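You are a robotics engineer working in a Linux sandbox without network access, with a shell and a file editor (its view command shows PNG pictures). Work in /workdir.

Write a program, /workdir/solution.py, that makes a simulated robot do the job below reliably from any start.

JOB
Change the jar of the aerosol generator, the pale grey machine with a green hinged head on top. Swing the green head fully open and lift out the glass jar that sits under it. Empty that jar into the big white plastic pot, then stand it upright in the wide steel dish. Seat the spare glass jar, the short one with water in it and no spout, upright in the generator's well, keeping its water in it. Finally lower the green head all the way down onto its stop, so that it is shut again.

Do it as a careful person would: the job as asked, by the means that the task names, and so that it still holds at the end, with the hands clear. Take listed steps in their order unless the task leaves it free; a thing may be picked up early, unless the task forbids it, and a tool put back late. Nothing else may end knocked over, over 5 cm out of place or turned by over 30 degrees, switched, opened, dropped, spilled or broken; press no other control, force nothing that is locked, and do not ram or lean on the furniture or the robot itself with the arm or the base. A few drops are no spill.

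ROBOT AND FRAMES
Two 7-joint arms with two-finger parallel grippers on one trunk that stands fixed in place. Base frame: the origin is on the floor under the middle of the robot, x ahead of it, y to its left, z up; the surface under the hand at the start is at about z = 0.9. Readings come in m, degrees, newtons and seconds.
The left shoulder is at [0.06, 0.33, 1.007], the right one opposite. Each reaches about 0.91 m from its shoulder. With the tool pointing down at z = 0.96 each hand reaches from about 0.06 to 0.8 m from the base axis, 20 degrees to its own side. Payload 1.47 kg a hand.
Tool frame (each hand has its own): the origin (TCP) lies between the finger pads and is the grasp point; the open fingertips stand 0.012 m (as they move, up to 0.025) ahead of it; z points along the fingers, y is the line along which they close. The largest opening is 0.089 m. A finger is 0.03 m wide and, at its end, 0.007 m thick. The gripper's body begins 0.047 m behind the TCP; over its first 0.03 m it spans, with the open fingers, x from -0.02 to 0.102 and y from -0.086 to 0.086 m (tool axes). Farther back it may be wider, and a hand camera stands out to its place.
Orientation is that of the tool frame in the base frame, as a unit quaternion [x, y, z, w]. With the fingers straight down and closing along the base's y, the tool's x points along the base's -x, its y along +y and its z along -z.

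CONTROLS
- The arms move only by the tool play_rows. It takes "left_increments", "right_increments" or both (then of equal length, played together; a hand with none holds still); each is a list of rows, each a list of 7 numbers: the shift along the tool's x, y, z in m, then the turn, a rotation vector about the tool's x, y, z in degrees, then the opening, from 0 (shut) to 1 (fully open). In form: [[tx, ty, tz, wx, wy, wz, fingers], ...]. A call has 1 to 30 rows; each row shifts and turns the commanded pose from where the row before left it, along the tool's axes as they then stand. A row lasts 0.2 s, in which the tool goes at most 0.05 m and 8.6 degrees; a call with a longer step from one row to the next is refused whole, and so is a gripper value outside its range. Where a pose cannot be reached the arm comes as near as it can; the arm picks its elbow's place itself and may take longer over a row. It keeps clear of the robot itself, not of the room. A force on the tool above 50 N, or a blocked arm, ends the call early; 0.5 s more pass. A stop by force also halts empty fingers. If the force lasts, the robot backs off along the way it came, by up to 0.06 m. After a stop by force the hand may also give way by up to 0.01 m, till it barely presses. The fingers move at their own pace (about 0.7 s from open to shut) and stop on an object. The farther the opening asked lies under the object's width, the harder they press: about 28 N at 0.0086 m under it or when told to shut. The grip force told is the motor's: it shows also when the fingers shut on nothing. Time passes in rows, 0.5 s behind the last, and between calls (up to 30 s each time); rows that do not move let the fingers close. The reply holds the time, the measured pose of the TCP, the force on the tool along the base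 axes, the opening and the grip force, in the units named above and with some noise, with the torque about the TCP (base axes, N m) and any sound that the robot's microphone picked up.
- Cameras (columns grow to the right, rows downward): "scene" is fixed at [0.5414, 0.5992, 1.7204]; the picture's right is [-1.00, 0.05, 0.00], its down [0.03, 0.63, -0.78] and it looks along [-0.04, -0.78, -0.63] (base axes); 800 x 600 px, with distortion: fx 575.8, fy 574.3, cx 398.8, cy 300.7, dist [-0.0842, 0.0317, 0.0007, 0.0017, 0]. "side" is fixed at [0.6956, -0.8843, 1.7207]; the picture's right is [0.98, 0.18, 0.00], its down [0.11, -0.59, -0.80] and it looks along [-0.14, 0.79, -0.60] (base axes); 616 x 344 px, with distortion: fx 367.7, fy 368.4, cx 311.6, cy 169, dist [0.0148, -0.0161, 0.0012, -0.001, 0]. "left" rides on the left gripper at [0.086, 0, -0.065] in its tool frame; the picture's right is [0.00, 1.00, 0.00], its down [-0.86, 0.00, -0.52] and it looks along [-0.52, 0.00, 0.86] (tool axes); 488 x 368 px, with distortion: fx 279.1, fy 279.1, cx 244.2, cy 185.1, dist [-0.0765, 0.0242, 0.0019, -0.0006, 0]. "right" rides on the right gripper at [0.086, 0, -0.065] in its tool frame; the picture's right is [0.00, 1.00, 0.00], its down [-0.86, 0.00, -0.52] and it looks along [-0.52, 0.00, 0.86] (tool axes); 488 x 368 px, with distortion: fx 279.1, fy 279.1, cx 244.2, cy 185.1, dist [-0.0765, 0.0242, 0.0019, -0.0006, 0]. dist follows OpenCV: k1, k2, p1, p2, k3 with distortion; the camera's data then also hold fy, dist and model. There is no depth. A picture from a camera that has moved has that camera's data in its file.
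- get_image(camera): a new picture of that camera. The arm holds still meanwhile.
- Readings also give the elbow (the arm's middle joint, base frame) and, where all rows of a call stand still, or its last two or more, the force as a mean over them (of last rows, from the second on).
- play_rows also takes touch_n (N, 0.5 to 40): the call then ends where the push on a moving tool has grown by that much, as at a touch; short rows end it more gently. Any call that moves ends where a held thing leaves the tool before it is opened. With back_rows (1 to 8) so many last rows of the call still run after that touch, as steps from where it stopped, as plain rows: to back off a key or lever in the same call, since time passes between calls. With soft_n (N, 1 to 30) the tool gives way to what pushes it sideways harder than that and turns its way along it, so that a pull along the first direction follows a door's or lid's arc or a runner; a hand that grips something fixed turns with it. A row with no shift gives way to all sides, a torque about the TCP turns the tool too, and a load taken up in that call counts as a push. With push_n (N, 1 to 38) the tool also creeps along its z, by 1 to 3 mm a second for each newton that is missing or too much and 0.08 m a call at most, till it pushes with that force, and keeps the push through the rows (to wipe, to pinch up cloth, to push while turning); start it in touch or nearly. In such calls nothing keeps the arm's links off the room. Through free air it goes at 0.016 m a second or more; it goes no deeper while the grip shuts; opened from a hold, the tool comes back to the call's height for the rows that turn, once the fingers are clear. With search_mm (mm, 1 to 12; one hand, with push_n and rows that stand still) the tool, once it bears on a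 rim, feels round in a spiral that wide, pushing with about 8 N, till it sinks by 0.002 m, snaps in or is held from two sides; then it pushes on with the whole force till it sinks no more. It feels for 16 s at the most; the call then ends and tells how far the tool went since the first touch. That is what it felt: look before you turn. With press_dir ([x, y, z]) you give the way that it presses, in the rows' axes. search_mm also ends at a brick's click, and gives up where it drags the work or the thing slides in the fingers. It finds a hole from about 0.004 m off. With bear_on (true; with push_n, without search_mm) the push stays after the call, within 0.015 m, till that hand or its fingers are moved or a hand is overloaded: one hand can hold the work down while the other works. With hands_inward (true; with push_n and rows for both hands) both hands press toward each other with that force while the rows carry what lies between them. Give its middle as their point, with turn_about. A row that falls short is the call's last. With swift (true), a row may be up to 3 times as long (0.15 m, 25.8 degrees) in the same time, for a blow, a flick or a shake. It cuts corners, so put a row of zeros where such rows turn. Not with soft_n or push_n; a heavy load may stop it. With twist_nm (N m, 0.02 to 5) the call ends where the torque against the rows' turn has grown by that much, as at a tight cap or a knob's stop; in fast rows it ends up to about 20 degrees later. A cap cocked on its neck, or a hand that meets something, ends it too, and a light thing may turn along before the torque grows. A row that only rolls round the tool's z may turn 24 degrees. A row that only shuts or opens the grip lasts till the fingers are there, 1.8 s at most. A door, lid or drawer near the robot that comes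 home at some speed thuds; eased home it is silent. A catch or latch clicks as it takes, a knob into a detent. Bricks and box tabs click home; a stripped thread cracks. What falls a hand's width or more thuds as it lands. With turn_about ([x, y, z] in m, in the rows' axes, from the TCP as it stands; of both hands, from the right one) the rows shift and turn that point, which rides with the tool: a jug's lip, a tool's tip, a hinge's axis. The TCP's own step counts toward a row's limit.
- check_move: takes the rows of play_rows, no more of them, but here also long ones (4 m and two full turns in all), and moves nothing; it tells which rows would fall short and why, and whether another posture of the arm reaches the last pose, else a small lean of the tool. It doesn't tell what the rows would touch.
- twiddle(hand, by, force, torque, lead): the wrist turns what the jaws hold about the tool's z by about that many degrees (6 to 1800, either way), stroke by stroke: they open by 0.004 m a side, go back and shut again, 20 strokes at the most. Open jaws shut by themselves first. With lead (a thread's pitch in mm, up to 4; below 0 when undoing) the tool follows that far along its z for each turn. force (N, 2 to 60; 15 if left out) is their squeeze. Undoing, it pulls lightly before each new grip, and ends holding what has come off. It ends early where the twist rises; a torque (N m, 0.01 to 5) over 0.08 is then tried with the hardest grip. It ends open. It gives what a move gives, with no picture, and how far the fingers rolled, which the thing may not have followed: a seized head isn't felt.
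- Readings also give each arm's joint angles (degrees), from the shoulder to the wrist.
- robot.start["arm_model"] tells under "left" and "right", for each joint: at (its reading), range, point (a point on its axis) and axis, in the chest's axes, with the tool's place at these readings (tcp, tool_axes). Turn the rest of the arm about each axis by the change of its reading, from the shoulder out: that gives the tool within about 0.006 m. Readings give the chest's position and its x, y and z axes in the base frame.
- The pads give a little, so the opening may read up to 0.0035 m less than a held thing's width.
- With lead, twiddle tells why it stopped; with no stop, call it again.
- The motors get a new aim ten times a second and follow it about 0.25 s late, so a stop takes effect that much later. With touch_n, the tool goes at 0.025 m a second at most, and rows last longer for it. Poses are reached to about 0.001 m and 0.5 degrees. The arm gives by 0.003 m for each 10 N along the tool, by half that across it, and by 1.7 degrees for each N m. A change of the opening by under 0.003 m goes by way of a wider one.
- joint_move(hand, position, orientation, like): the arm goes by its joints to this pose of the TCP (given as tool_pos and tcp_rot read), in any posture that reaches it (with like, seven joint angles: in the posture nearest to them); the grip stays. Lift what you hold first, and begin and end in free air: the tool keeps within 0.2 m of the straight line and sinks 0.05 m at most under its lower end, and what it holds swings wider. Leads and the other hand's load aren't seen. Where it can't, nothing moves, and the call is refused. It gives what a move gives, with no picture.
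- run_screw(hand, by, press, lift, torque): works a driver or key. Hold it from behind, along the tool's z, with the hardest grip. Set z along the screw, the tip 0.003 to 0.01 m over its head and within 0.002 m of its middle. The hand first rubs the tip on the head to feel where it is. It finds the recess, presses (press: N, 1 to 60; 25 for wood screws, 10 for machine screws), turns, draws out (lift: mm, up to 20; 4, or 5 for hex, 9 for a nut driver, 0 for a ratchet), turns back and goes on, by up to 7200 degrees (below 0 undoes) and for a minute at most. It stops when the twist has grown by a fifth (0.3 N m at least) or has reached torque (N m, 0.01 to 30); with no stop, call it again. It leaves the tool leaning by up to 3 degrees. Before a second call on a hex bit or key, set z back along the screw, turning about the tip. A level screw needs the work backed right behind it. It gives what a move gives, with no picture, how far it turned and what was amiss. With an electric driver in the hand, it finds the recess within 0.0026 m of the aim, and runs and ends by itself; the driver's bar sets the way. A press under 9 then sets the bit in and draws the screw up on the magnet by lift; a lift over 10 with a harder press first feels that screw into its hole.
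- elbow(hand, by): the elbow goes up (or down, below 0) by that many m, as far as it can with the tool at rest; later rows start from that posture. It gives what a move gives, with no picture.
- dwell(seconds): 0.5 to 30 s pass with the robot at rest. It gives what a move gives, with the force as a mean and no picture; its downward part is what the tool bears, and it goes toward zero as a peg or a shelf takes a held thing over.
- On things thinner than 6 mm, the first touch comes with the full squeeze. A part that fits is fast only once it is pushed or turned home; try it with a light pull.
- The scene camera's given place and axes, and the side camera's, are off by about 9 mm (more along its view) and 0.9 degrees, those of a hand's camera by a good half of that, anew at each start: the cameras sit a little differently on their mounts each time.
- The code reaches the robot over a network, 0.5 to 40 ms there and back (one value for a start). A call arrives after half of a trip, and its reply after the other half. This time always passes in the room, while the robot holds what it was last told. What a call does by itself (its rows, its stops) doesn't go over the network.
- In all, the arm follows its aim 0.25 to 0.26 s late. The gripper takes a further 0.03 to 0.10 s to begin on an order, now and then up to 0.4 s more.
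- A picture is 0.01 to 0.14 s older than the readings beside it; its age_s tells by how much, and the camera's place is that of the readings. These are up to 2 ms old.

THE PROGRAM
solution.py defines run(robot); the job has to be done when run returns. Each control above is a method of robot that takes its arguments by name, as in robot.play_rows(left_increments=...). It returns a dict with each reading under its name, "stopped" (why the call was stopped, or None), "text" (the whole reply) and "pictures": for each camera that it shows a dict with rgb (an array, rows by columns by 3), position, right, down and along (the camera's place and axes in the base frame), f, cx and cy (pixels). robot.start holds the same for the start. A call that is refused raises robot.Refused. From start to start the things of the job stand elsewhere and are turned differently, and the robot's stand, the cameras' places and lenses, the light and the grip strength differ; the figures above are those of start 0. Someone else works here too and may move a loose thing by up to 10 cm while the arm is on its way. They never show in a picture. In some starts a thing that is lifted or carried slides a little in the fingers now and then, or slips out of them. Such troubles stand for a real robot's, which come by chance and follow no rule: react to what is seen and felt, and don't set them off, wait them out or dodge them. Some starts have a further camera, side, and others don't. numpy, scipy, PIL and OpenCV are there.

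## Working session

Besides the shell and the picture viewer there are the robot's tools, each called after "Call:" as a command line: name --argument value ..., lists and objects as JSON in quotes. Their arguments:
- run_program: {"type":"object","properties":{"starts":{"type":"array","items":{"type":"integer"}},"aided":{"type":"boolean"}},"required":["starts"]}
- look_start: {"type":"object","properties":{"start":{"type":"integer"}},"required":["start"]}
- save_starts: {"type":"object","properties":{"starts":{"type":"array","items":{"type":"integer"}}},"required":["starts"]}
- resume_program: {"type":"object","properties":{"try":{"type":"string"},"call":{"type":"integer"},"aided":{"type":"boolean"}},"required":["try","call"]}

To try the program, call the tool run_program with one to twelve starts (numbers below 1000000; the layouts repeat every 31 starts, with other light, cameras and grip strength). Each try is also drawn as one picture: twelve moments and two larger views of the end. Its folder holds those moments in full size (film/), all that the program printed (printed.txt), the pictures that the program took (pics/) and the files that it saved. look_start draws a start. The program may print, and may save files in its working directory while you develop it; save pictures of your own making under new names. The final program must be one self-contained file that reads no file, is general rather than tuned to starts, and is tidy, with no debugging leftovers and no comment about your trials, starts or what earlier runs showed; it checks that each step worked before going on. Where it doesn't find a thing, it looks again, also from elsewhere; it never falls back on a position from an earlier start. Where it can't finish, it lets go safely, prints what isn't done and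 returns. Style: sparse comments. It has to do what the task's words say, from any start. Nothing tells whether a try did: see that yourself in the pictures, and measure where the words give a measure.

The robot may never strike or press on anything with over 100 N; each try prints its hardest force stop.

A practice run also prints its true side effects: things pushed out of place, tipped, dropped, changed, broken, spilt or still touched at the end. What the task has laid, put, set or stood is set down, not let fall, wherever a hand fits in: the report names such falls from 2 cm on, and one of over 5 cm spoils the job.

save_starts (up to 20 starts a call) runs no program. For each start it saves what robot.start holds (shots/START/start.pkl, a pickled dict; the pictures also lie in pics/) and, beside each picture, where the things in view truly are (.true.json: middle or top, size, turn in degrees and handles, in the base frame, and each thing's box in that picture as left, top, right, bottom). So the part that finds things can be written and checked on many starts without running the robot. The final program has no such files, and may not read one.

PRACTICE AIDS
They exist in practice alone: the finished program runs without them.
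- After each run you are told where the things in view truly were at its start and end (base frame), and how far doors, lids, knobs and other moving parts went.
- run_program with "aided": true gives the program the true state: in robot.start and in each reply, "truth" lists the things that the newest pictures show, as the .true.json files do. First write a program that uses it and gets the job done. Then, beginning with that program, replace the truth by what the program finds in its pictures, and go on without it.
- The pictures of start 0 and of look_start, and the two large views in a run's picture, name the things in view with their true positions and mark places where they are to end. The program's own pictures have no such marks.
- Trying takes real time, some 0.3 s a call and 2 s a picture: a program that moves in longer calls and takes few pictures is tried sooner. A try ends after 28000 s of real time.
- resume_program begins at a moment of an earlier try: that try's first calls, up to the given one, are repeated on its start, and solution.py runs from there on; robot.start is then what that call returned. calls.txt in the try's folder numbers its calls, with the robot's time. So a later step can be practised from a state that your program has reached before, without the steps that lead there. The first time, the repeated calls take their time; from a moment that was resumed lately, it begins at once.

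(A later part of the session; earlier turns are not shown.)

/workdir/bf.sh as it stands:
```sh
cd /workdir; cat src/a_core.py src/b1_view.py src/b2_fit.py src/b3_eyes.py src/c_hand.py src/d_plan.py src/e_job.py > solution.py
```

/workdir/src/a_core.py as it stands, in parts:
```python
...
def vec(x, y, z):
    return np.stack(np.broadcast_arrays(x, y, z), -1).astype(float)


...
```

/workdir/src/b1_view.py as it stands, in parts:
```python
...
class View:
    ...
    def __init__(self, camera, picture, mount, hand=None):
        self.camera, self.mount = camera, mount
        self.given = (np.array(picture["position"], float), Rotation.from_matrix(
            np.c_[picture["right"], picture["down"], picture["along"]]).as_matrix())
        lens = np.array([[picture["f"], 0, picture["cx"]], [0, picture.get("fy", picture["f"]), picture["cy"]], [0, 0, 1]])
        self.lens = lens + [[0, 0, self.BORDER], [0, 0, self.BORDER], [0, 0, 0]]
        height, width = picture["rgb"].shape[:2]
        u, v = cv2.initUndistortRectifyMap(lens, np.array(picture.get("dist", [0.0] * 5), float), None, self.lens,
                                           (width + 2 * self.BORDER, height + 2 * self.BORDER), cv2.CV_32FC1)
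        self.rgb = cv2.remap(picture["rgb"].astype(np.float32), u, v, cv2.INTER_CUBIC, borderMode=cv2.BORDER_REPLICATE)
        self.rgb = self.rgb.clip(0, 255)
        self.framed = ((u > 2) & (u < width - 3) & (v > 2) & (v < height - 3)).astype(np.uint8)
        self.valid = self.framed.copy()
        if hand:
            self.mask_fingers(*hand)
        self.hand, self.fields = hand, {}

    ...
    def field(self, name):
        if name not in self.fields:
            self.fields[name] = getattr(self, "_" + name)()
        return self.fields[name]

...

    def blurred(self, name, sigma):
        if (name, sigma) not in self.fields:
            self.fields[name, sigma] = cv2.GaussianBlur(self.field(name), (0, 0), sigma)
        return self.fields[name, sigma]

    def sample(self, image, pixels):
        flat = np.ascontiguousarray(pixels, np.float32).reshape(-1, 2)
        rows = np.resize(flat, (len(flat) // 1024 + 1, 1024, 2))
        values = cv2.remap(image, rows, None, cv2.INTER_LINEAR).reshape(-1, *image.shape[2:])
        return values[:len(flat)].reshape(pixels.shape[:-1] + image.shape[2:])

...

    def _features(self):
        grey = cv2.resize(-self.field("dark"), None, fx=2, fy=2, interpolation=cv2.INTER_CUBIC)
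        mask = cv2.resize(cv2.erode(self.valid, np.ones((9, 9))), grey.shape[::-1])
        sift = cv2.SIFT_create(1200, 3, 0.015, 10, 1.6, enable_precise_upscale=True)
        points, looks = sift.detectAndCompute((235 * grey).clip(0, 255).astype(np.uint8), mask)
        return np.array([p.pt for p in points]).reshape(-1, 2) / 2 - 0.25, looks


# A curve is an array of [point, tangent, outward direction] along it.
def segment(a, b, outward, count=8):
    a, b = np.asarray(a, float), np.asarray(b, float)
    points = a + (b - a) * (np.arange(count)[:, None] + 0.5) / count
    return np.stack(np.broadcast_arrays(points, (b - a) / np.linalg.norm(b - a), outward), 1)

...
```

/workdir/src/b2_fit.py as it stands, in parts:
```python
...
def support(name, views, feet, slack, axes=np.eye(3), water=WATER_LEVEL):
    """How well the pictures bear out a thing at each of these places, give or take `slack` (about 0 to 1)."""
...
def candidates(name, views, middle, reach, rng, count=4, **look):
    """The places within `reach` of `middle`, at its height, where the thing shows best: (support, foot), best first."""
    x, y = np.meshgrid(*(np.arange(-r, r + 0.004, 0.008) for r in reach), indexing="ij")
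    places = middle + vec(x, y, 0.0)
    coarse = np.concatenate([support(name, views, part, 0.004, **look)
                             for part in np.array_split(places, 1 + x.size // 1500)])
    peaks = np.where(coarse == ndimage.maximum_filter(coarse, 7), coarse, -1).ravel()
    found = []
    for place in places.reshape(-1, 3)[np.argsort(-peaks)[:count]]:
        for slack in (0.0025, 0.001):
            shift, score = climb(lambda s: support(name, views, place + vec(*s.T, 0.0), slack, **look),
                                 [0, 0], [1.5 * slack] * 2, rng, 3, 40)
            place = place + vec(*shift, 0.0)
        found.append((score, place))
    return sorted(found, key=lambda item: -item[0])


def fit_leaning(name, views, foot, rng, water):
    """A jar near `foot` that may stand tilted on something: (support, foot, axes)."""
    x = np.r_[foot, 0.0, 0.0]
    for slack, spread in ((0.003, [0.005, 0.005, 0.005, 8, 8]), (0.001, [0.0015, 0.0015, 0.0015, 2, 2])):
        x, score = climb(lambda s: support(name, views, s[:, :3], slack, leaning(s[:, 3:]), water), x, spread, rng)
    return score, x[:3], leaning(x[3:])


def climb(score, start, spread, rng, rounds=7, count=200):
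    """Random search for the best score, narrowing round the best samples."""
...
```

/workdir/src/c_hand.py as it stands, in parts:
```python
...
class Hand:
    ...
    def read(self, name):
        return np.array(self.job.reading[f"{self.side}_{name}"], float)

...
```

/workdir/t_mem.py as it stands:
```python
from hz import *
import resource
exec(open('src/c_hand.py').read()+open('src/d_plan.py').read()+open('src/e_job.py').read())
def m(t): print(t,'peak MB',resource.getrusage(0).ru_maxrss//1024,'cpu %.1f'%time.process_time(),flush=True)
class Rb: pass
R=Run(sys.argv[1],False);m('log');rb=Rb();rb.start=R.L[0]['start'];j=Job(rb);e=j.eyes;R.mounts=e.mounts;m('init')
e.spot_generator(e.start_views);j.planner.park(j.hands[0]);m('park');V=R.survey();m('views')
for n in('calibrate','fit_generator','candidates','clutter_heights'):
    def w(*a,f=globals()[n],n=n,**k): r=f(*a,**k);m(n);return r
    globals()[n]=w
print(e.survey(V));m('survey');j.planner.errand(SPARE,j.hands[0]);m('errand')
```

```bash
cd /workdir && cat src/c_hand.py src/d_plan.py
```

```text
# ---------------------------------------------------------------- one hand

class Hand:
    PARKED = np.radians([-70.0, -25.0, 0.0, 85.0, 0.0, 115.0, 0.0])

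    def __init__(self, job, side):
        self.job, self.robot, self.side = job, job.robot, side
        self.arm = Arm(job.robot.start, side)
        self.fingers = 1.0
        self.aim = self.pose
        self.parked = False
        self.grasp = None

    def read(self, name):
        return np.array(self.job.reading[f"{self.side}_{name}"], float)

    @property
    def pose(self):
        return self.read("tool_pos"), Rotation.from_quat(self.read("tcp_rot")).as_matrix()

    @property
    def q(self):
        return np.radians(self.read("joint angles"))

    @property
    def opening(self):
        return float(self.read("opening"))

    @property
    def azimuth(self):
        across = self.aim[1][:, 1]
        return float(np.degrees(np.arctan2(across[0], -across[1])))

    @property
    def foot(self):
        return self.aim[0] - self.grasp.pose(0.0, self.azimuth)[0]

    def balls(self, q=None):
        return np.c_[self.arm.balls((self.q if q is None else q)[None])[0], self.arm.radii]

    def shifted(self, shift):
        return self.aim[0] + shift, self.aim[1]

    def backed(self, distance):
        return self.shifted(-self.aim[1][:, 2] * distance)

    def call(self, control, **arguments):
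        self.job.reading = control(**arguments)
        if self.grasp and self.opening < 2 * JAR_R - 0.007:
            self.grasp, self.aim = None, self.pose
            raise Slipped
        return self.job.reading["stopped"]

    def rest(self, seconds=0.5):
        self.call(self.robot.dwell, seconds=seconds)

    def play(self, rows, **options):
        return self.call(self.robot.play_rows, **{self.side + "_increments": rows}, **options)

    def set_fingers(self, width):
        self.fingers = float(np.clip(width / MAX_OPENING, 0, 1))
        self.play([[0, 0, 0, 0, 0, 0, self.fingers]] * 3)

    def feel_down(self):
        """Feels round under a light push for the hole that the held thing has just missed."""
        self.play([[0, 0, 0, 0, 0, 0, self.fingers]] * 3, push_n=5, search_mm=6, press_dir=(-UP @ self.aim[1]).tolist())
        self.aim = self.pose

    def raise_elbow(self):
        if self.call(self.robot.elbow, hand=self.side, by=0.3):
            self.aim = self.pose

    def rows(self, path, step, degrees):
        count = steps_for(path, step, degrees)
        times = np.linspace(0, 1, count + 1)
        if count > 2:
            pace = np.r_[0.3, 0.7, np.ones(count - 1), 0.7, 0.3]
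            times = np.r_[0, np.cumsum(pace)] / pace.sum()
        poses = [self.aim] + [path(t) for t in times[1:]]
        rows = []
        for a, b in zip(poses, poses[1:]):
            piece = line(a, b)
            parts = steps_for(piece, 0.049, 8.5)
            for k in range(parts):
                (p0, r0), (p1, r1) = piece(k / parts), piece((k + 1) / parts)
                row = [*(r0.T @ (p1 - p0)), *np.degrees(rotvec(r0.T @ r1)), self.fingers]
                rows.append(([float(v) for v in row], (p1, r1)))
        return rows

    def move(self, path, step=0.03, degrees=6.0, touch=None):
        """Follows a path (or goes straight to a pose); tells whether it got to the end."""
        rows = self.rows(path if callable(path) else line(self.aim, path), step, degrees)
        options = {"touch_n": touch} if touch else {}
        for k in range(0, len(rows), 30):
            stopped = self.play([row for row, _ in rows[k:k + 30]], **options)
            self.aim = rows[k:k + 30][-1][1]
            p, rot = self.pose
            if (stopped or "out of reach" in self.job.reading["text"] or np.linalg.norm(p - self.aim[0]) > 0.012
                    or np.linalg.norm(rotvec(rot.T @ self.aim[1])) > 0.1):
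                self.rest()
                self.aim = self.pose
                return False
        return True

    def must(self, path, **options):
        if not self.move(path, **options):
            raise Failure(f"the {self.side} arm was stopped on its way")

    def carrying(self, foot, azimuth=None):
        return self.grasp.carry(self.foot, self.azimuth, foot, self.azimuth if azimuth is None else azimuth)

    def travel(self, plan):
        self.parked = False
        for name in ("via", "entry"):
            if not self.move((plan[name], plan[name + " axes"]), step=0.045, degrees=8.0):
                return False
            self.raise_elbow()
        return not plan["descent"] or self.move(self.shifted(-UP * plan["descent"]))


# ---------------------------------------------------------------- ways of doing each step

class Planner:
    POUR_TILT = 118.0
    STAND_OFF = 0.09

    def __init__(self, job):
        self.job, self.room, self.rng = job, job.room, job.rng

    def plans(self, hand, count, other_parked, **choices):
        other = self.job.other(hand)
        others = np.r_[other.balls(other.PARKED if other_parked and not other.parked else None), MAST_BALLS]
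        choices = {name: np.broadcast_to(v, (count,) + np.shape(v)[1:]) for name, v in choices.items()}
        return Plans(hand.arm, self.room, others, np.tile(hand.q, (count, 1)), **choices)

    def travel(self, hand, goal, count, descent=0.0, other_parked=True, **choices):
        """Ways to the goal poses by a random waypoint, with the elbow raised there and over the goal."""
        entry = np.broadcast_to(goal[0] + UP * descent, (count, 3)), np.broadcast_to(goal[1], (count, 3, 3))
        p, rot = line(hand.aim, entry)(0.5)
        noise = self.rng.normal(size=(count, 5)) * self.rng.uniform(0, 1, (count, 1))
        p[:, 2] = np.maximum(p[:, 2], self.rng.uniform(1.12, 1.3, count))
        via = (p + noise[:, :3] * [0.1, 0.12, 0.03],
               turn(UP, noise[:, 3] * 150) @ rot @ turn([0, 1, 0], noise[:, 4] * 35))
        plans = self.plans(hand, count, other_parked, descent=descent, **choices)
        plans.choices.update({"via": via[0], "via axes": via[1], "entry": entry[0], "entry axes": entry[1]})
        plans.follow(line(hand.aim, via), 1.8, leaving=True)
        plans.keep(count * 2 // 3)
        plans.raise_elbow()
        plans.follow(line((plans["via"], plans["via axes"]), (plans["entry"], plans["entry axes"])), 1.8)
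        plans.keep(count // 3)
        plans.raise_elbow()
        entry = plans["entry"], plans["entry axes"]
        plans.follow(line(entry, (entry[0] - UP * descent, entry[1])))
        return plans

    def park(self, hand):
        plans = self.travel(hand, hand.arm.pose(hand.PARKED[None]), 240, other_parked=False)
        plans.extra += 0.3 * np.linalg.norm(plans.q - hand.PARKED, axis=1)
        return plans.best()

    def unwind(self, hand):
        """A way to some free pose in which the joints are less wound up."""
        count = 450
        places = hand.arm.shoulder + self.rng.uniform([0.15, -0.2, 0.2], [0.35, 0.2, 0.35], (count, 3))
        axes = facing(self.rng.uniform(-180, 180, count), self.rng.uniform(20, 90, count))
        plans = self.travel(hand, (places, axes), count, other_parked=False)
        plans.extra += 0.5 * np.linalg.norm(plans.q - hand.PARKED, axis=1)
        return plans.best()

    def view(self, hand, place, azimuth, pitch):
        count = 300
        off = self.rng.normal(size=(count, 4)) * self.rng.uniform(0, 1, (count, 1))
        pose = place + off[:, :3] * [0.04, 0.04, 0.02], facing(azimuth + off[:, 3] * 12, pitch)
        plans = self.travel(hand, pose, count, other_parked=False, off=np.linalg.norm(off, axis=1))
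        plans.extra += 0.5 * plans["off"]
        return plans.best()

    def head(self, stop, hand, chosen=None):
        gen = self.room.generator
        view, near = gen.view_pose(gen.angle), gen.pinch_pose(gen.angle, 0.05)
        plans = self.plans(hand, 1, False) if chosen else self.travel(hand, view, 300)
        for path in (line(view, near), line(near, gen.pinch_pose(gen.angle)), gen.swing(gen.angle, stop),
                     line(gen.pinch_pose(stop), gen.view_pose(stop))):
            plans.follow(path, ignore=("head",))
        return plans.best()

    def errand(self, name, hand, chosen=None):
        """Picking up a jar and all that is still to do with it; with `chosen`, by that grasp from close by."""
        gen, foot = self.room.generator, self.room.feet[name]
        near = (name, DISH) if np.linalg.norm(foot - self.room.feet[DISH]) < DISH_R else (name,)
        if chosen:
            plans = self.plans(hand, 1, False, pick=chosen["pick"], pitch=chosen["pitch"])
            plans.follow(line(hand.aim, Grasp(chosen["pitch"]).pose(foot, chosen["pick"], 0.1)), leaving=True)
        else:
            count = 1200
            pick = gen.yaw + self.rng.uniform(-1, 1, count) * (38 if in_well(foot) else 160)
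            pitch = self.rng.uniform(25, 36, count)
            plans = self.travel(hand, Grasp(pitch).pose(foot, pick, 0.1), count, 0.1, pick=pick, pitch=pitch)
        grasp = Grasp(plans["pitch"])
        plans.follow(line(grasp.pose(foot, plans["pick"], 0.1), grasp.pose(foot, plans["pick"])), ignore=near)
        plans.extra += 0.002 * (plans["pitch"] - 31) ** 2
        plans.keep(100)
        plans.choices.update(foot=np.tile(foot, (len(plans.q), 1)), azimuth=plans["pick"])
        self.carry(plans, foot + UP * 0.03, plans["pick"], name, low=True)
        self.carry(plans, gen.door(plans["pick"]) if in_well(foot) else above(foot), plans["pick"], name, low=True)
        plans.keep(50)
        return self.onward(plans, name)

    def holding(self, hand):
        return self.plans(hand, 1, False, pitch=hand.grasp.pitch, foot=hand.foot[None], azimuth=hand.azimuth)

    def onward(self, plans, name):
        if name == SPARE:
            return self.seat(plans, name)
        if not self.job.emptied:
            self.pour(plans, self.room.feet[POT])
        return self.set_down(plans, self.room.feet[DISH] + UP * DISH_FLOOR, name)

    def carry(self, plans, foot, azimuth, *ignore, low=False):
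        foot = np.broadcast_to(foot, plans["foot"].shape)
        path = Grasp(plans["pitch"]).carry(plans["foot"], plans["azimuth"], foot, azimuth)
        plans.follow(path, ignore=ignore, loaded=True if low else "clear")
        plans.choices.update(foot=foot, azimuth=azimuth)

    def pour(self, plans, pot):
        count = plans.branch(900)
        plans.choices.update(pour=plans["azimuth"] + self.rng.uniform(-150, 150, count),
                             aside=self.rng.uniform(-75, 75, count))
        self.carry(plans, above(pot, plans["pour"], self.STAND_OFF + JAR_R), plans["pour"], OLD)
        plans.keep(400)
        plans.raise_elbow(ignore=(OLD,), loaded=True)
        self.carry(plans, pour_foot(pot, plans["pour"], plans["aside"]), plans["pour"], OLD, low=True)
        for a, b in ((0.0, self.POUR_TILT), (self.POUR_TILT, 0.0)):
            grasp = Grasp(plans["pitch"])
            plans.follow(lambda t: grasp.pouring(pot, plans["pour"], plans["aside"], a + (b - a) * t),
                         ignore=(OLD,), loaded=True)
            plans.keep(40)
        self.carry(plans, above(plans["foot"]), plans["pour"], OLD, low=True)

    def set_down(self, plans, place, name):
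        count = plans.branch(560)
        plans.choices["down"] = plans["azimuth"] + self.rng.uniform(-170, 170, count)
        self.carry(plans, above(place, plans["down"], self.STAND_OFF), plans["down"], name)
        plans.keep(200)
        plans.raise_elbow(ignore=(name,), loaded=True)
        self.carry(plans, above(place), plans["down"], name)
        self.carry(plans, place, plans["down"], name, DISH, low=True)
        grasp = Grasp(plans["pitch"])
        left = grasp.pose(place, plans["down"], 0.1)
        plans.follow(line(grasp.pose(place, plans["down"]), left), ignore=(name, DISH))
        plans.follow(line(left, (left[0] + UP * 0.07, left[1])), ignore=(name, DISH))
        return plans.best()

    def seat(self, plans, name):
        gen = self.room.generator
        count = plans.branch(400)
        azimuth = plans.choices["seat"] = gen.yaw + self.rng.uniform(-40, 40, count)
        self.carry(plans, gen.door(azimuth), azimuth, name)
        plans.raise_elbow(ignore=(name,), loaded=True)
        self.carry(plans, gen.well + UP * 0.03, azimuth, name, low=True)
        self.carry(plans, gen.well, azimuth, name, low=True)
        grasp = Grasp(plans["pitch"])
        plans.follow(line(grasp.pose(gen.well, azimuth), grasp.pose(gen.well, azimuth, 0.1)), ignore=(name,))
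        return plans.best()
```

```bash
cd /workdir && cat src/e_job.py dev_wrap.py dev_moved.py
```

```text
# ---------------------------------------------------------------- the job

class Job:
    TRIES = 4
    # Where a hand looks from: place from the well (y to the hand's own side), height, azimuth, pitch.
    VIEWS = ((-0.5, 0.42, 1.28, -5, 40), (-0.3, 0.3, 1.28, -40, 55), (-0.46, 0.16, 1.28, 25, 48),
             (-0.44, 0.05, 1.18, 5, 15))

    def __init__(self, robot):
        self.robot, self.reading = robot, robot.start
        self.rng = np.random.default_rng(0)
        self.room = Room()
        self.hands = [Hand(self, side) for side in SIDES]
        self.planner = Planner(self)
        self.jar, self.emptied = OLD, False

    def other(self, hand):
        return self.hands[1 - self.hands.index(hand)]

    def park(self, hand):
        for _ in range(self.TRIES):
            if hand.parked:
                return
            plan = self.planner.park(hand)
            hand.parked = plan["cost"] < Plans.TOO_COSTLY and hand.travel(plan)
            if not hand.parked:
                plan = self.planner.unwind(hand)
                if plan["worst"][:3].max() < 1:
                    hand.travel(plan)
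        if not hand.parked:
            raise Failure(f"no free way for the {hand.side} arm")

    def park_both(self):
        for hand in sorted(self.hands, key=lambda h: -abs(h.aim[0][1])):
            self.park(hand)

    def reach(self, way):
        """Brings the better hand to where a step begins; gives it with its plan from there."""
        well = self.room.generator.well
        hands = [hand for hand in self.hands if np.linalg.norm((well - hand.arm.shoulder)[:2]) < 0.86]
        if not hands:
            raise Failure("the generator is out of reach")
        for _ in range(self.TRIES):
            plans = {hand: way(hand) for hand in hands}
            hand = min(hands, key=lambda h: plans[h]["cost"] + 0.3 * h.parked)
            self.park(self.other(hand))
            if plans[hand]["cost"] >= Plans.TOO_COSTLY:
                self.park(hand)
            elif hand.travel(plans[hand]):
                plan = way(hand, plans[hand])
                if plan["cost"] < min(plans[hand]["cost"] + 2.0, Plans.TOO_COSTLY):
                    return hand, plan
        raise Failure("no free way for either arm")

    def look_round(self):
        self.park_both()
        views, well = self.eyes.take_fixed(), self.room.generator.well
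        for hand in self.hands:
            middle = hand.arm.shoulder[1]
            sign = np.sign(middle)
            for x, y, z, azimuth, pitch in self.VIEWS:
                place = vec(max(well[0] + x, 0.29), np.clip(well[1] + sign * y, middle - 0.38, middle + 0.38), z)
                plan = self.planner.view(hand, place, sign * azimuth, pitch)
                if plan["cost"] < Plans.TOO_COSTLY and hand.travel(plan):
                    views.append(self.eyes.take(hand.side))
            self.park(hand)
        return views

    def survey(self):
        if not (self.room.generator or self.eyes.spot_generator(self.eyes.start_views)):
            self.park_both()
            if not self.eyes.spot_generator([self.eyes.take(camera) for camera in self.eyes.mounts]):
                raise Failure("the generator isn't in view")
        missing = self.eyes.survey(self.look_round())
        if missing:
            raise Failure(f"the {missing} isn't standing anywhere in view")

    def see_head(self, hand):
        for _ in range(2):
            if self.eyes.head(hand):
                return self.room.generator
            hand.must(hand.backed(0.04))
        raise Failure("the generator's head isn't in view")

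    def swing_head(self, stop):
        for _ in range(self.TRIES):
            hand, _ = self.reach(lambda *how: self.planner.head(stop, *how))
            if abs(self.see_head(hand).angle - stop) > 5 and self.pinch(hand):
                gen = self.room.generator
                near, end = np.clip(stop, 6.0, HEAD_OPEN - 6.0), np.clip(stop, 1.0, HEAD_OPEN - 1.5)
                if hand.move(gen.swing(gen.angle, near), step=0.015):
                    hand.move(gen.swing(near, end), step=0.003)
                hand.set_fingers(TAB_WIDTH + 0.014)
                hand.must(hand.backed(0.04))
                gen.angle = stop
            gen = self.room.generator
            pressed = abs(gen.angle - stop) <= 5 and self.press_home(hand, stop)
            hand.set_fingers(MAX_OPENING)
            hand.must(gen.view_pose(gen.angle))
            if abs(self.see_head(hand).angle - stop) < 3 and pressed:
                self.room.generator.angle = stop
                return
        raise Failure("the head didn't reach its stop")

    def pinch(self, hand):
        gen = self.room.generator
        hand.must(gen.pinch_pose(gen.angle, 0.05))
        gen = self.see_head(hand)
        hand.set_fingers(TAB_WIDTH + 0.02)
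        hand.must(gen.pinch_pose(gen.angle, 0.025))
        hand.move(gen.pinch_pose(gen.angle), step=0.004, touch=8)
        if np.linalg.norm(hand.pose[0] - gen.pinch_pose(gen.angle)[0]) < 0.005:
            hand.set_fingers(TAB_WIDTH - 0.005)
            if hand.opening > TAB_WIDTH - 0.003:
                return True
            hand.set_fingers(TAB_WIDTH + 0.02)
        hand.must(hand.backed(0.04))
        return False

    def press_home(self, hand, stop):
        gen = self.room.generator
        hand.set_fingers(0.0)
        if stop < HEAD_OPEN:
            hand.must(hand.shifted(UP * 0.03))
        hand.must(gen.press_pose(stop, 0.02))
        if hand.move(gen.press_pose(stop, 0.008), touch=5):
            hand.move(gen.press_pose(stop, -0.006), step=0.0007, touch=5)
        off = np.linalg.norm(hand.pose[0] - gen.press_pose(stop, 0.0)[0])
        hand.must(gen.press_pose(stop, 0.025))
        return off < 0.005

    def take(self):
        for _ in range(self.TRIES):
            hand, plan = self.reach(lambda *how: self.planner.errand(self.jar, *how))
            if self.close_in(hand, plan):
                return hand
        raise Failure(f"the {self.jar} couldn't be gripped")

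    def look_for_jar(self, hand):
        """Tells whether the jar shows from the empty hand; where it doesn't, all is surveyed anew."""
        if self.eyes.find(self.jar, hand):
            return True
        self.withdraw(hand)
        self.survey()
        return False

    def withdraw(self, hand):
        """Takes an open hand away from a jar that may be standing at its fingers."""
        gap = (self.room.feet[self.jar] + UP * GRIP_HEIGHT - hand.aim[0]) @ hand.aim[1][:, 2]
        if gap < 0.09:
            hand.must(hand.backed(min(0.1 - gap, 0.1)))
        hand.must(hand.shifted(UP * 0.06))

    def close_in(self, hand, plan):
        grasp, azimuth = Grasp(plan["pitch"]), plan["pick"]
        for _ in range(2 * self.TRIES):
            if not self.look_for_jar(hand):
                return False
            foot = self.room.feet[self.jar]
            p, rot = grasp.pose(foot, azimuth)
            off = rot.T @ (p - hand.aim[0])
            if np.hypot(off[0], off[1]) > 0.007:
                if off[2] < 0.09:
                    hand.must(hand.backed(min(0.1 - off[2], 0.06)))
                if self.planner.errand(self.jar, hand, plan)["cost"] > min(plan["cost"] + 2.0, Plans.TOO_COSTLY):
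                    hand.must(hand.shifted(UP * 0.08))
                    return False
                hand.must(grasp.pose(foot, azimuth, 0.1))
            elif off[2] > 0.07:
                hand.must(grasp.pose(foot, azimuth, 0.05))
            elif not hand.move((p, rot), touch=5):
                hand.must(hand.backed(0.06))
            else:
                hand.set_fingers(2 * JAR_R - 0.013)
                if abs(hand.opening - 2 * JAR_R) < 0.004:
                    hand.grasp = grasp
                    self.eyes.held(hand, standing=True)
                    return True
                hand.set_fingers(MAX_OPENING)
                hand.must(hand.backed(0.1))
        return False

    def lift(self, hand):
        """Lifts the jar clear; tells whether it is still held low enough to be carried."""
        foot = hand.foot
        hand.must(hand.carrying(foot + UP * 0.03), step=0.01)
        hand.must(hand.carrying(self.room.generator.door(hand.azimuth) if in_well(foot) else above(foot)), step=0.02)
        self.eyes.held(hand)
        return hand.grasp.height < GRIP_HEIGHT + 0.016

    def planned(self, hand, way, *arguments):
        for _ in range(self.TRIES):
            plan = way(self.planner.holding(hand), *arguments)
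            if plan["cost"] < Plans.TOO_COSTLY:
                return plan
        raise Failure(f"no free way on with the {self.jar}")

    def still_there(self, name, hand):
        before = self.room.feet[name]
        return self.eyes.find(name, hand) and np.linalg.norm(self.room.feet[name] - before) < 0.025

    def empty(self, hand):
        feet = self.room.feet
        for _ in range(self.TRIES):
            plan = self.planned(hand, self.planner.onward, OLD)
            azimuth, aside = plan["pour"], plan["aside"]
            hand.must(hand.carrying(above(feet[POT], azimuth, Planner.STAND_OFF + JAR_R), azimuth))
            hand.raise_elbow()
            if not self.still_there(POT, hand):
                continue
            hand.must(hand.carrying(pour_foot(feet[POT], azimuth, aside)))
            poured = self.still_there(POT, hand)
            if poured:
                self.pour(hand, feet[POT], azimuth, aside)
            hand.must(hand.carrying(above(hand.foot)))
            if poured and not self.eyes.shows_water(hand):
                self.emptied, hand.grasp.level = True, JAR_FLOOR
                return
        raise Failure("the old jar couldn't be emptied")

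    def pour(self, hand, pot, azimuth, aside):
        def tipping(a, b):
            return lambda t: hand.grasp.pouring(pot, azimuth, aside, a + (b - a) * t)

        hand.must(tipping(0, 45))
        hand.must(tipping(45, Planner.POUR_TILT), degrees=2.5)
        hand.rest(3.0)
        hand.must(tipping(Planner.POUR_TILT, 0))

    def bring_near(self, hand, place):
        azimuth = self.planned(hand, self.planner.set_down, place, self.jar)["down"]
        hand.must(hand.carrying(above(place, azimuth, Planner.STAND_OFF), azimuth))
        hand.raise_elbow()

    def lower(self, hand, foot):
        """Lowers the jar till it stands; gives how far over the expected place that was."""
        hand.must(hand.carrying(foot + UP * 0.025))
        if hand.move(hand.carrying(foot - UP * 0.015), step=0.003, touch=4):
            return -np.inf
        return hand.foot[2] - foot[2]

    def let_go(self, hand, height):
        self.room.feet[self.jar], hand.grasp = vec(*hand.foot[:2], height), None
        self.eyes.axes[self.jar] = np.eye(3)
        hand.set_fingers(MAX_OPENING)
        hand.must(hand.backed(0.1))

    def stand_in_dish(self, hand):
        feet = self.room.feet
        self.eyes.held(hand)
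        for _ in range(self.TRIES):
            self.bring_near(hand, feet[DISH] + UP * DISH_FLOOR)
            if not self.still_there(DISH, hand):
                continue
            hand.must(hand.carrying(above(feet[DISH])))
            hand.must(hand.carrying(feet[DISH] + UP * (DISH_H + 0.03)))
            if self.still_there(DISH, hand) and abs(self.lower(hand, feet[DISH] + UP * DISH_FLOOR)) < 0.012:
                return self.let_go(hand, TABLE + DISH_FLOOR)
            hand.must(hand.carrying(above(hand.foot)))
        raise Failure("the old jar found no stand in the dish")

    def seat(self, hand):
        azimuth = self.planned(hand, self.planner.seat, self.jar)["seat"]
        hand.must(hand.carrying(self.room.generator.door(azimuth), azimuth))
        hand.raise_elbow()
        for _ in range(self.TRIES):
            self.eyes.held(hand)
            well = self.eyes.well(hand)
            hand.must(hand.carrying(well + UP * 0.03))
            self.eyes.held(hand)
            height = self.lower(hand, well)
            if height > 0.007:
                hand.feel_down()
                height = hand.foot[2] - well[2]
            if abs(height) < 0.007:
                return self.let_go(hand, well[2])
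            hand.must(hand.carrying(well + UP * 0.03))
            hand.must(hand.carrying(self.room.generator.door(azimuth)))
        raise Failure(f"the {self.jar} didn't go into the well")

    def put_back(self, hand):
        foot = self.room.feet[self.jar]
        if in_well(foot):
            return self.seat(hand)
        if np.linalg.norm((hand.foot - foot)[:2]) > 0.03:
            self.bring_near(hand, foot)
        hand.must(hand.carrying(above(foot)))
        self.lower(hand, foot)
        self.let_go(hand, foot[2])

    def in_place(self):
        feet = self.room.feet
        if self.eyes.axes[self.jar][2, 2] < np.cos(np.radians(6)):
            return False
        if self.jar == SPARE:
            return np.linalg.norm(feet[SPARE] - self.room.generator.well) < 0.008
        return self.emptied and np.linalg.norm(feet[OLD] - feet[DISH] - UP * DISH_FLOOR) < 0.03

    def handle(self, jar):
        self.jar = jar
        for _ in range(self.TRIES):
            if self.in_place():
                return
            hand = self.take()
            try:
                if not self.lift(hand):
                    self.put_back(hand)
                elif jar == SPARE:
                    self.seat(hand)
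                else:
                    if not self.emptied:
                        self.empty(hand)
                    self.stand_in_dish(hand)
            except Slipped:
                self.let_slip(hand)
                self.survey()
            else:
                if self.look_for_jar(hand):
                    self.withdraw(hand)
        if not self.in_place():
            raise Failure(f"the {jar} didn't get to its place")

    def let_slip(self, hand):
        """Forgets where the jar was and draws the opened fingers away from where it may have landed."""
        self.room.feet.pop(self.jar)
        hand.grasp = None
        hand.set_fingers(MAX_OPENING)
        if hand.aim[0][2] < CARRY_Z + 0.025:
            hand.move(hand.backed(0.1))

    def stand_down(self):
        """Puts back what is held and takes the hands away, as far as that still goes."""
        for hand in self.hands:
            if hand.grasp:
                with suppress(Failure, Slipped, self.robot.Refused):
                    self.put_back(hand)
                    continue
                with suppress(Slipped, self.robot.Refused):
                    if hand.grasp:
                        hand.move(hand.shifted(UP * (TABLE - 0.01 - hand.foot[2])), step=0.004, touch=4)
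                self.let_slip(hand)
            elif hand.fingers < 1:
                hand.set_fingers(MAX_OPENING)
                hand.move(hand.backed(0.06))
        with suppress(Failure, self.robot.Refused):
            self.park_both()


def run(robot):
    job = Job(robot)
    steps = [("open the head", lambda: job.swing_head(HEAD_OPEN)),
             ("empty the old jar and stand it in the dish", lambda: job.handle(OLD)),
             ("seat the spare jar", lambda: job.handle(SPARE)),
             ("shut the head", lambda: job.swing_head(0.0))]
    for _ in range(3):
        try:
            job.survey()
            while steps:
                steps[0][1]()
                del steps[0]
        except (Failure, robot.Refused) as reason:
            print(f"Held up: {reason}.")
        job.stand_down()
        if not steps:
            return
    print(f"Not done: {'; '.join(name for name, _ in steps)}.")

import pickle,time,sys
np.set_printoptions(precision=4,suppress=True,linewidth=200)
NAMES={POT:'waste water pot',DISH:'steel parts dish',SPARE:'spare jar',OLD:'generator jar'}
def stack():
    f=sys._getframe(2);n=[]
    while f:
        if f.f_code.co_name not in('run','<lambda>','<genexpr>','call','play','must','<module>','_run_code','_run_module_code','run_path','_run_module_as_main','w','f'): n.append(f.f_code.co_name)
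        f=f.f_back
    return '.'.join(n[::-1])
class Spy:
    def __init__(s,r):
        s.r=r;s.start=r.start;s.Refused=r.Refused;s.T={};s.log=[];s.last=r.start;s.job=None;s.n=0;s.upd(r.start)
        s.log.append(dict(tag='start',start={k:v for k,v in r.start.items()},truth=dict(s.T)))
    def upd(s,r):
        for t in r.get('truth',[]):
            o=s.T.get(t['name'])
            held=s.job and any(h.grasp for h in s.job.hands) and 'jar' in t['name']
            if o and 'centre' in t and t['name'] not in('generator head','memory card') and not held and np.linalg.norm(np.subtract(t['centre'],o['centre']))>.004 and not('jar' in t['name'] and o.get('held')):
                print('!! MOVED',t['name'],o['centre'],t['centre'],t.get('tilt'),'t',s.last['time_s'],'call',s.n)
            s.T[t['name']]=dict(t,held=bool(held))
    def foot(s,n):
        t=s.T.get(NAMES[n])
        return np.array(t['centre'][:2]+[t['centre'][2]-JAR_H/2+.0005 if 'jar' in n else TABLE]) if t else np.full(3,np.nan)
    def get_image(s,camera):
        r=s.r.get_image(camera=camera);s.n+=1;s.upd(r);g=[h.grasp for h in s.job.hands if h.grasp]
        s.log.append(dict(tag=stack(),n=s.n,cam=camera,pic=r['pictures'][camera],truth=dict(s.T),seen=[t['name'] for t in r.get('truth',[])],reading={k:v for k,v in s.last.items() if k not in('pictures','truth','arm_model')},grasp=g and dict(vars(g[0])),
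            feet=dict(s.job.room.feet),gen=s.job.room.generator and dict(vars(s.job.room.generator)),jar=s.job.jar,emptied=s.job.emptied))
        return r
    def __getattr__(s,name):
        def f(**k):
            r=getattr(s.r,name)(**k);s.n+=1
            if 'time_s' in r: s.last=r
            s.upd(r)
            extra=[l for l in r['text'].split('\n') if l and not l.startswith(('left_','right_','time_s','chest','left joints','right joints')) and l!=r['stopped'] and not(name=='elbow' and 'out of reach' in l)]
            if (r['stopped'] and 'as much as was asked' not in r['stopped']) or [e for e in extra if 'as much as was' not in e and 'press_home' not in stack()]:
                side='left' if 'left_increments' in k or k.get('hand')=='left' else 'right';st=r['stopped'] or ''
                print(' *',s.n,stack(),'t',r['time_s'],side[0],r[side+'_tool_pos'],'op',r[side+'_opening'],'TOUCH' if 'as much as was asked' in st else st[:75],[e[:90] for e in extra if 'as much as was' not in e])
            return r
        return f
def spy_method(cls,name,show):
    o=getattr(cls,name)
    def w(self,*a,**k):
        r=o(self,*a,**k);show(self,r,*a);return r
    setattr(cls,name,w)
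def pl(b): return '%.1f %s %s'%(b['cost'],b['worst'].round(1).tolist(),' '.join('%s%d'%(k[:3],b[k]) for k in('pitch','pick','pour','aside','down','seat') if k in b))
def mm(v): return (np.asarray(v)*1e3).round(1).tolist()
def big(v,lim): return np.abs(v).max()>lim
spy_method(Job,'reach',lambda j,r,*a:r[1]['cost']>2.5 and print('reach',j.robot.n,r[0].side,pl(r[1])))
spy_method(Job,'planned',lambda j,r,*a:r['cost']>2.5 and print('onward',j.robot.n,pl(r)))
spy_method(Job,'pinch',lambda j,r,h:(not r or abs(h.read('ft_force')).max()>5) and print('  pinch',j.robot.n,r,h.opening,h.read('ft_force')))
spy_method(Job,'press_home',lambda j,r,h,st:r or print('  press',j.robot.n,r))
spy_method(Job,'lower',lambda j,r,*a:abs(r)>.003 and print('  lower',j.robot.n,'%.1f mm'%(r*1000)))
spy_method(Job,'look_round',lambda j,r,*a:sum(v.hand is not None for v in r)<8 and print('  views',[v.camera[0] for v in r]))
spy_method(Planner,'unwind',lambda j,r,*a:print('  UNWIND',j.job.robot.n,pl(r)))
def true_gen(s):
    t=s.T.get('well of the generator');h=s.T.get('generator head')
    return Generator(t['top'] if t else [np.nan]*3,0,h['now'] if h else np.nan)
def d_survey(e,r,views):
    s=e.job.robot;o={n[:3]:f-s.foot(n) for n,f in e.room.feet.items()};o['gen']=e.room.generator.well-true_gen(s).well;jar=e.job.jar
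    if r or big(list(o.values()),.003) or s.n>100: print('  survey',s.n,r,{k:mm(v) for k,v in o.items() if big(v,.002)},'tilt',s.T.get(NAMES[jar],{}).get('tilt'),round(np.degrees(np.arccos(min(1,e.axes[jar][2,2])))))
spy_method(Eyes,'survey',d_survey)
def d_find(e,r,n,h):
    s=e.job.robot;d=e.room.feet[n]-s.foot(n)
    if not r or big(d,.005 if n in RIMS else .0035): print('  find',s.n,n,r,mm(d))
spy_method(Eyes,'find',d_find)
def d_head(e,r,h):
    s=e.job.robot;t=true_gen(s);g=e.room.generator
    d=g.head_point(PINCH,g.angle)-t.head_point(PINCH,t.angle)
    if not r or big(d,.0025): print('  head',s.n,r,mm(d),round(g.angle,1),t.angle)
spy_method(Eyes,'head',d_head)
def held_err(e,h):
    s=e.job.robot;t=s.T.get(NAMES[e.job.jar]);g=h.grasp
    if not t: return np.zeros(3),0,0
    p,rot=h.pose;az=h.azimuth;tilt=np.degrees(np.arctan2(-rot[2,2],rot[:,2]@heading(az)))-g.pitch
    return p-turn(heading(az+90),tilt)@(g.ahead*heading(az)+(g.height-.0393)*UP)-t['centre'],tilt,t['tilt']
def d_held(e,r,h,*a):
    d,tilt,tt=held_err(e,h)
    if big(d[:2],.003) or abs(d[2])>.004 or abs(abs(tilt)-tt)>3 or abs(h.grasp.height-GRIP_HEIGHT)>.008 and not getattr(e,'told',0): print('  held',e.job.robot.n,mm(d),'h %.0f tilt %.0f/%d'%(h.grasp.height*1e3,tilt,tt));e.told=1
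spy_method(Eyes,'held',d_held)
spy_method(Eyes,'well',lambda e,r,h:big(r-true_gen(e.job.robot).well,.0017) and print('  well',e.job.robot.n,mm(r-true_gen(e.job.robot).well)))
_init=Job.__init__
def init(j,r): _init(j,r);r.job=j
Job.__init__=init
_run=run
def run(robot):
    s=Spy(robot);t=time.process_time()
    try: _run(s)
    finally:
        pickle.dump(s.log,open('log.pkl','wb'));pickle.dump(s.job.eyes.mounts,open('mounts.pkl','wb'));print('cpu %.0f'%(time.process_time()-t),'pics',len(s.log))

_gb=Job.survey
def gb(j):
    first=j.room.clutter is None;_gb(j)
    if not first: return
    rng=np.random.default_rng(int(j.room.feet[POT][0]*1e4))
    for n in (POT,DISH,SPARE):
        for _ in range(200):
            f=j.room.feet[n]+heading(rng.uniform(0,360))*.09
            if j.room.distance((f+UP*.08)[None],(n,))[0]>SIZES[n][0]*.9 and f[0]>j.room.generator.well[0]-.51: j.room.feet[n]=f;print('faked',n,f-j.robot.foot(n));break
Job.survey=gb
```

```bash
cd /workdir && cat t_s.py t_cal.py; ls runs | tr '\n' ' '; du -sh runs; df -h /workdir | tail -1
```

```text
from hz import *
rng=np.random.default_rng(0)
for r in sys.argv[1:] or RUNS:
    R=Run(r);V=R.survey()+[v for v in R.start() if v.camera!='scene'];t=time.time();o=[]
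    ms=[spot_head(v) for v in V];m=np.median([a for a,f in ms if f>.4],0)
    g=Generator([m[0]-.022,m[1],1.],0);g,n=fit_generator(V,g,np.array([.02,.02,.005,5,3]),(8,4,2.5,2))
    o.append('gen %s yaw %.1f a %.1f %s'%(((g.well-R.W)*1e3).round(1),g.yaw,g.angle,n.astype(int)))
    for n in (POT,DISH,SPARE):
        c=candidates(n,V,np.r_[g.well[:2]-[.27,0],TABLE],(.32,.64),rng)
        o.append('%s %s %.2f/%.2f'%(n[:3],((c[0][1]-R.foot(R.ns-1,n))[:2]*1e3).round().astype(int),c[0][0],c[1][0]))
    print(r[4:],*o,'t %.0f'%(time.time()-t),sep=' | ')
from hz import *
for r in sys.argv[1:] or RUNS:
    R=Run(r,False);t=time.time();V=R.start()+R.survey();m=calibrate(V,R.mounts)
    pickle.dump(R.mounts,open(f'runs/{r}/mounts.pkl','wb'))
    print(r,len(V),'t %.0f'%(time.time()-t),*['%s %s %s'%(c[0],(R.mounts[c][:3]*1e3).round(1),np.degrees(R.mounts[c][3:]).round(2)) for c in SIDES])
003_start0 004_start0 005_start0 006_start12 006_start13 006_start22 006_start27 007_start2 008_start2 009_start2 010_start2 011_start2 012_start2 013_start2 014_start12 014_start22 015_start13 015_start27 015_start29 015_start4 015_start6 015_start9 016_start13 016_start27 016_start32 016_start33 016_start36 016_start38 016_start39 016_start41 017_start0 017_start13 017_start22 017_start29 018_start13 019_start13 020_start1 020_start5 020_start7 020_start8 021_start10 021_start11 021_start14 021_start15 021_start16 021_start17 021_start18 021_start8 1.4G	runs
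/dev/vda        252G  2.9G   79G   4% /
```

```bash
cd /workdir && cp -r src src_bak_ctx5 && python - <<'EOF'
import re
p='src/b1_view.py';s=open(p).read()
old=s[s.index('    def _features(self):'):s.index('\n\n# A curve is')]
new='''    def _features(self):
        """Small details: their pixels and their looks. Strip by strip, as the whole would take much memory."""
        grey = cv2.resize(-235 * self.field("dark"), None, fx=2, fy=2, interpolation=cv2.INTER_CUBIC)
        mask = cv2.resize(cv2.erode(self.valid, np.ones((9, 9))), grey.shape[::-1])
        sift, found = cv2.SIFT_create(0, 3, 0.015, 10, 1.6, enable_precise_upscale=True), []
        for top in range(0, len(grey) - 96, 192):
            strip, inner = grey[top:top + 288].clip(0, 255).astype(np.uint8), mask[top:top + 288].copy()
            inner[:48] = inner[240:] = 0
            points, looks = sift.detectAndCompute(strip, inner)
            found += [np.r_[p.response, p.pt[0], p.pt[1] + top, looks[k]] for k, p in enumerate(points)]
        found = np.array(sorted(found, key=lambda row: -row[0])[:1200], np.float32).reshape(-1, 131)
        return found[:, 1:3] / 2 - 0.25, found[:, 3:]
'''
s=s.replace(old,new)
old=s[s.index('    def blurred('):s.index('    def sample(')]
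new='''    def blurred(self, name, sigma):
        if self.blurs.get(name, [None])[0] != sigma:
            self.blurs[name] = sigma, cv2.GaussianBlur(self.field(name), (0, 0), sigma)
        return self.blurs[name][1]

'''
s=s.replace(old,new).replace("self.hand, self.fields = hand, {}","self.hand, self.fields, self.blurs = hand, {}, {}")
open(p,'w').write(s)
p='src/b2_fit.py';s=open(p).read()
old=s[s.index('    found = []\n    for place in places.reshape'):s.index('def fit_leaning')]
new='''    found = [(0.0, place) for place in places.reshape(-1, 3)[np.argsort(-peaks)[:count]]]
    for slack in (0.0025, 0.001):
        for k, (_, place) in enumerate(found):
            shift, score = climb(lambda s: support(name, views, place + vec(*s.T, 0.0), slack, **look),
                                 [0, 0], [1.5 * slack] * 2, rng, 3, 40)
            found[k] = score, place + vec(*shift, 0.0)
    return sorted(found, key=lambda item: -item[0])


'''
s=s.replace(old,new)
open(p,'w').write(s)
EOF
cat >> t_mem.py <<'EOF'
v=V[3];print({k:(getattr(a,'dtype',None),getattr(a,'nbytes',0)//1000) for k,a in v.fields.items()},{k:(a[1].dtype,a[1].nbytes//1000) for k,a in v.blurs.items()},v.rgb.dtype)
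EOF
python t_mem.py 021_start17
```

```text
log peak MB 125 now 125 cpu 0.5
init peak MB 150 now 150 cpu 0.6
park peak MB 183 now 184 cpu 1.2
views peak MB 213 now 213 cpu 1.3
calibrate peak MB 352 now 255 cpu 17.5
fit_generator peak MB 352 now 303 cpu 17.8
candidates peak MB 372 now 372 cpu 21.6
candidates peak MB 372 now 372 cpu 23.1
candidates peak MB 411 now 411 cpu 26.4
candidates peak MB 411 now 411 cpu 26.5
candidates peak MB 411 now 411 cpu 26.7
clutter_heights peak MB 465 now 465 cpu 30.8
None
survey peak MB 505 now 482 cpu 30.9
errand peak MB 511 now 495 cpu 34.3
{'dark': (dtype('float32'), 891), 'features': (None, 0), 'balanced': (dtype('float32'), 2675), 'green': (dtype('float32'), 891), 'grain': (dtype('float32'), 1783), 'tint': (dtype('float32'), 891), 'glare': (dtype('float32'), 891), 'bare': (dtype('uint8'), 222)} {'green': (dtype('float32'), 891), 'grain': (dtype('float32'), 1783), 'tint': (dtype('float32'), 891), 'glare': (dtype('float32'), 891), 'dark': (dtype('float32'), 891), 'balanced': (dtype('float32'), 2675)} float32
```

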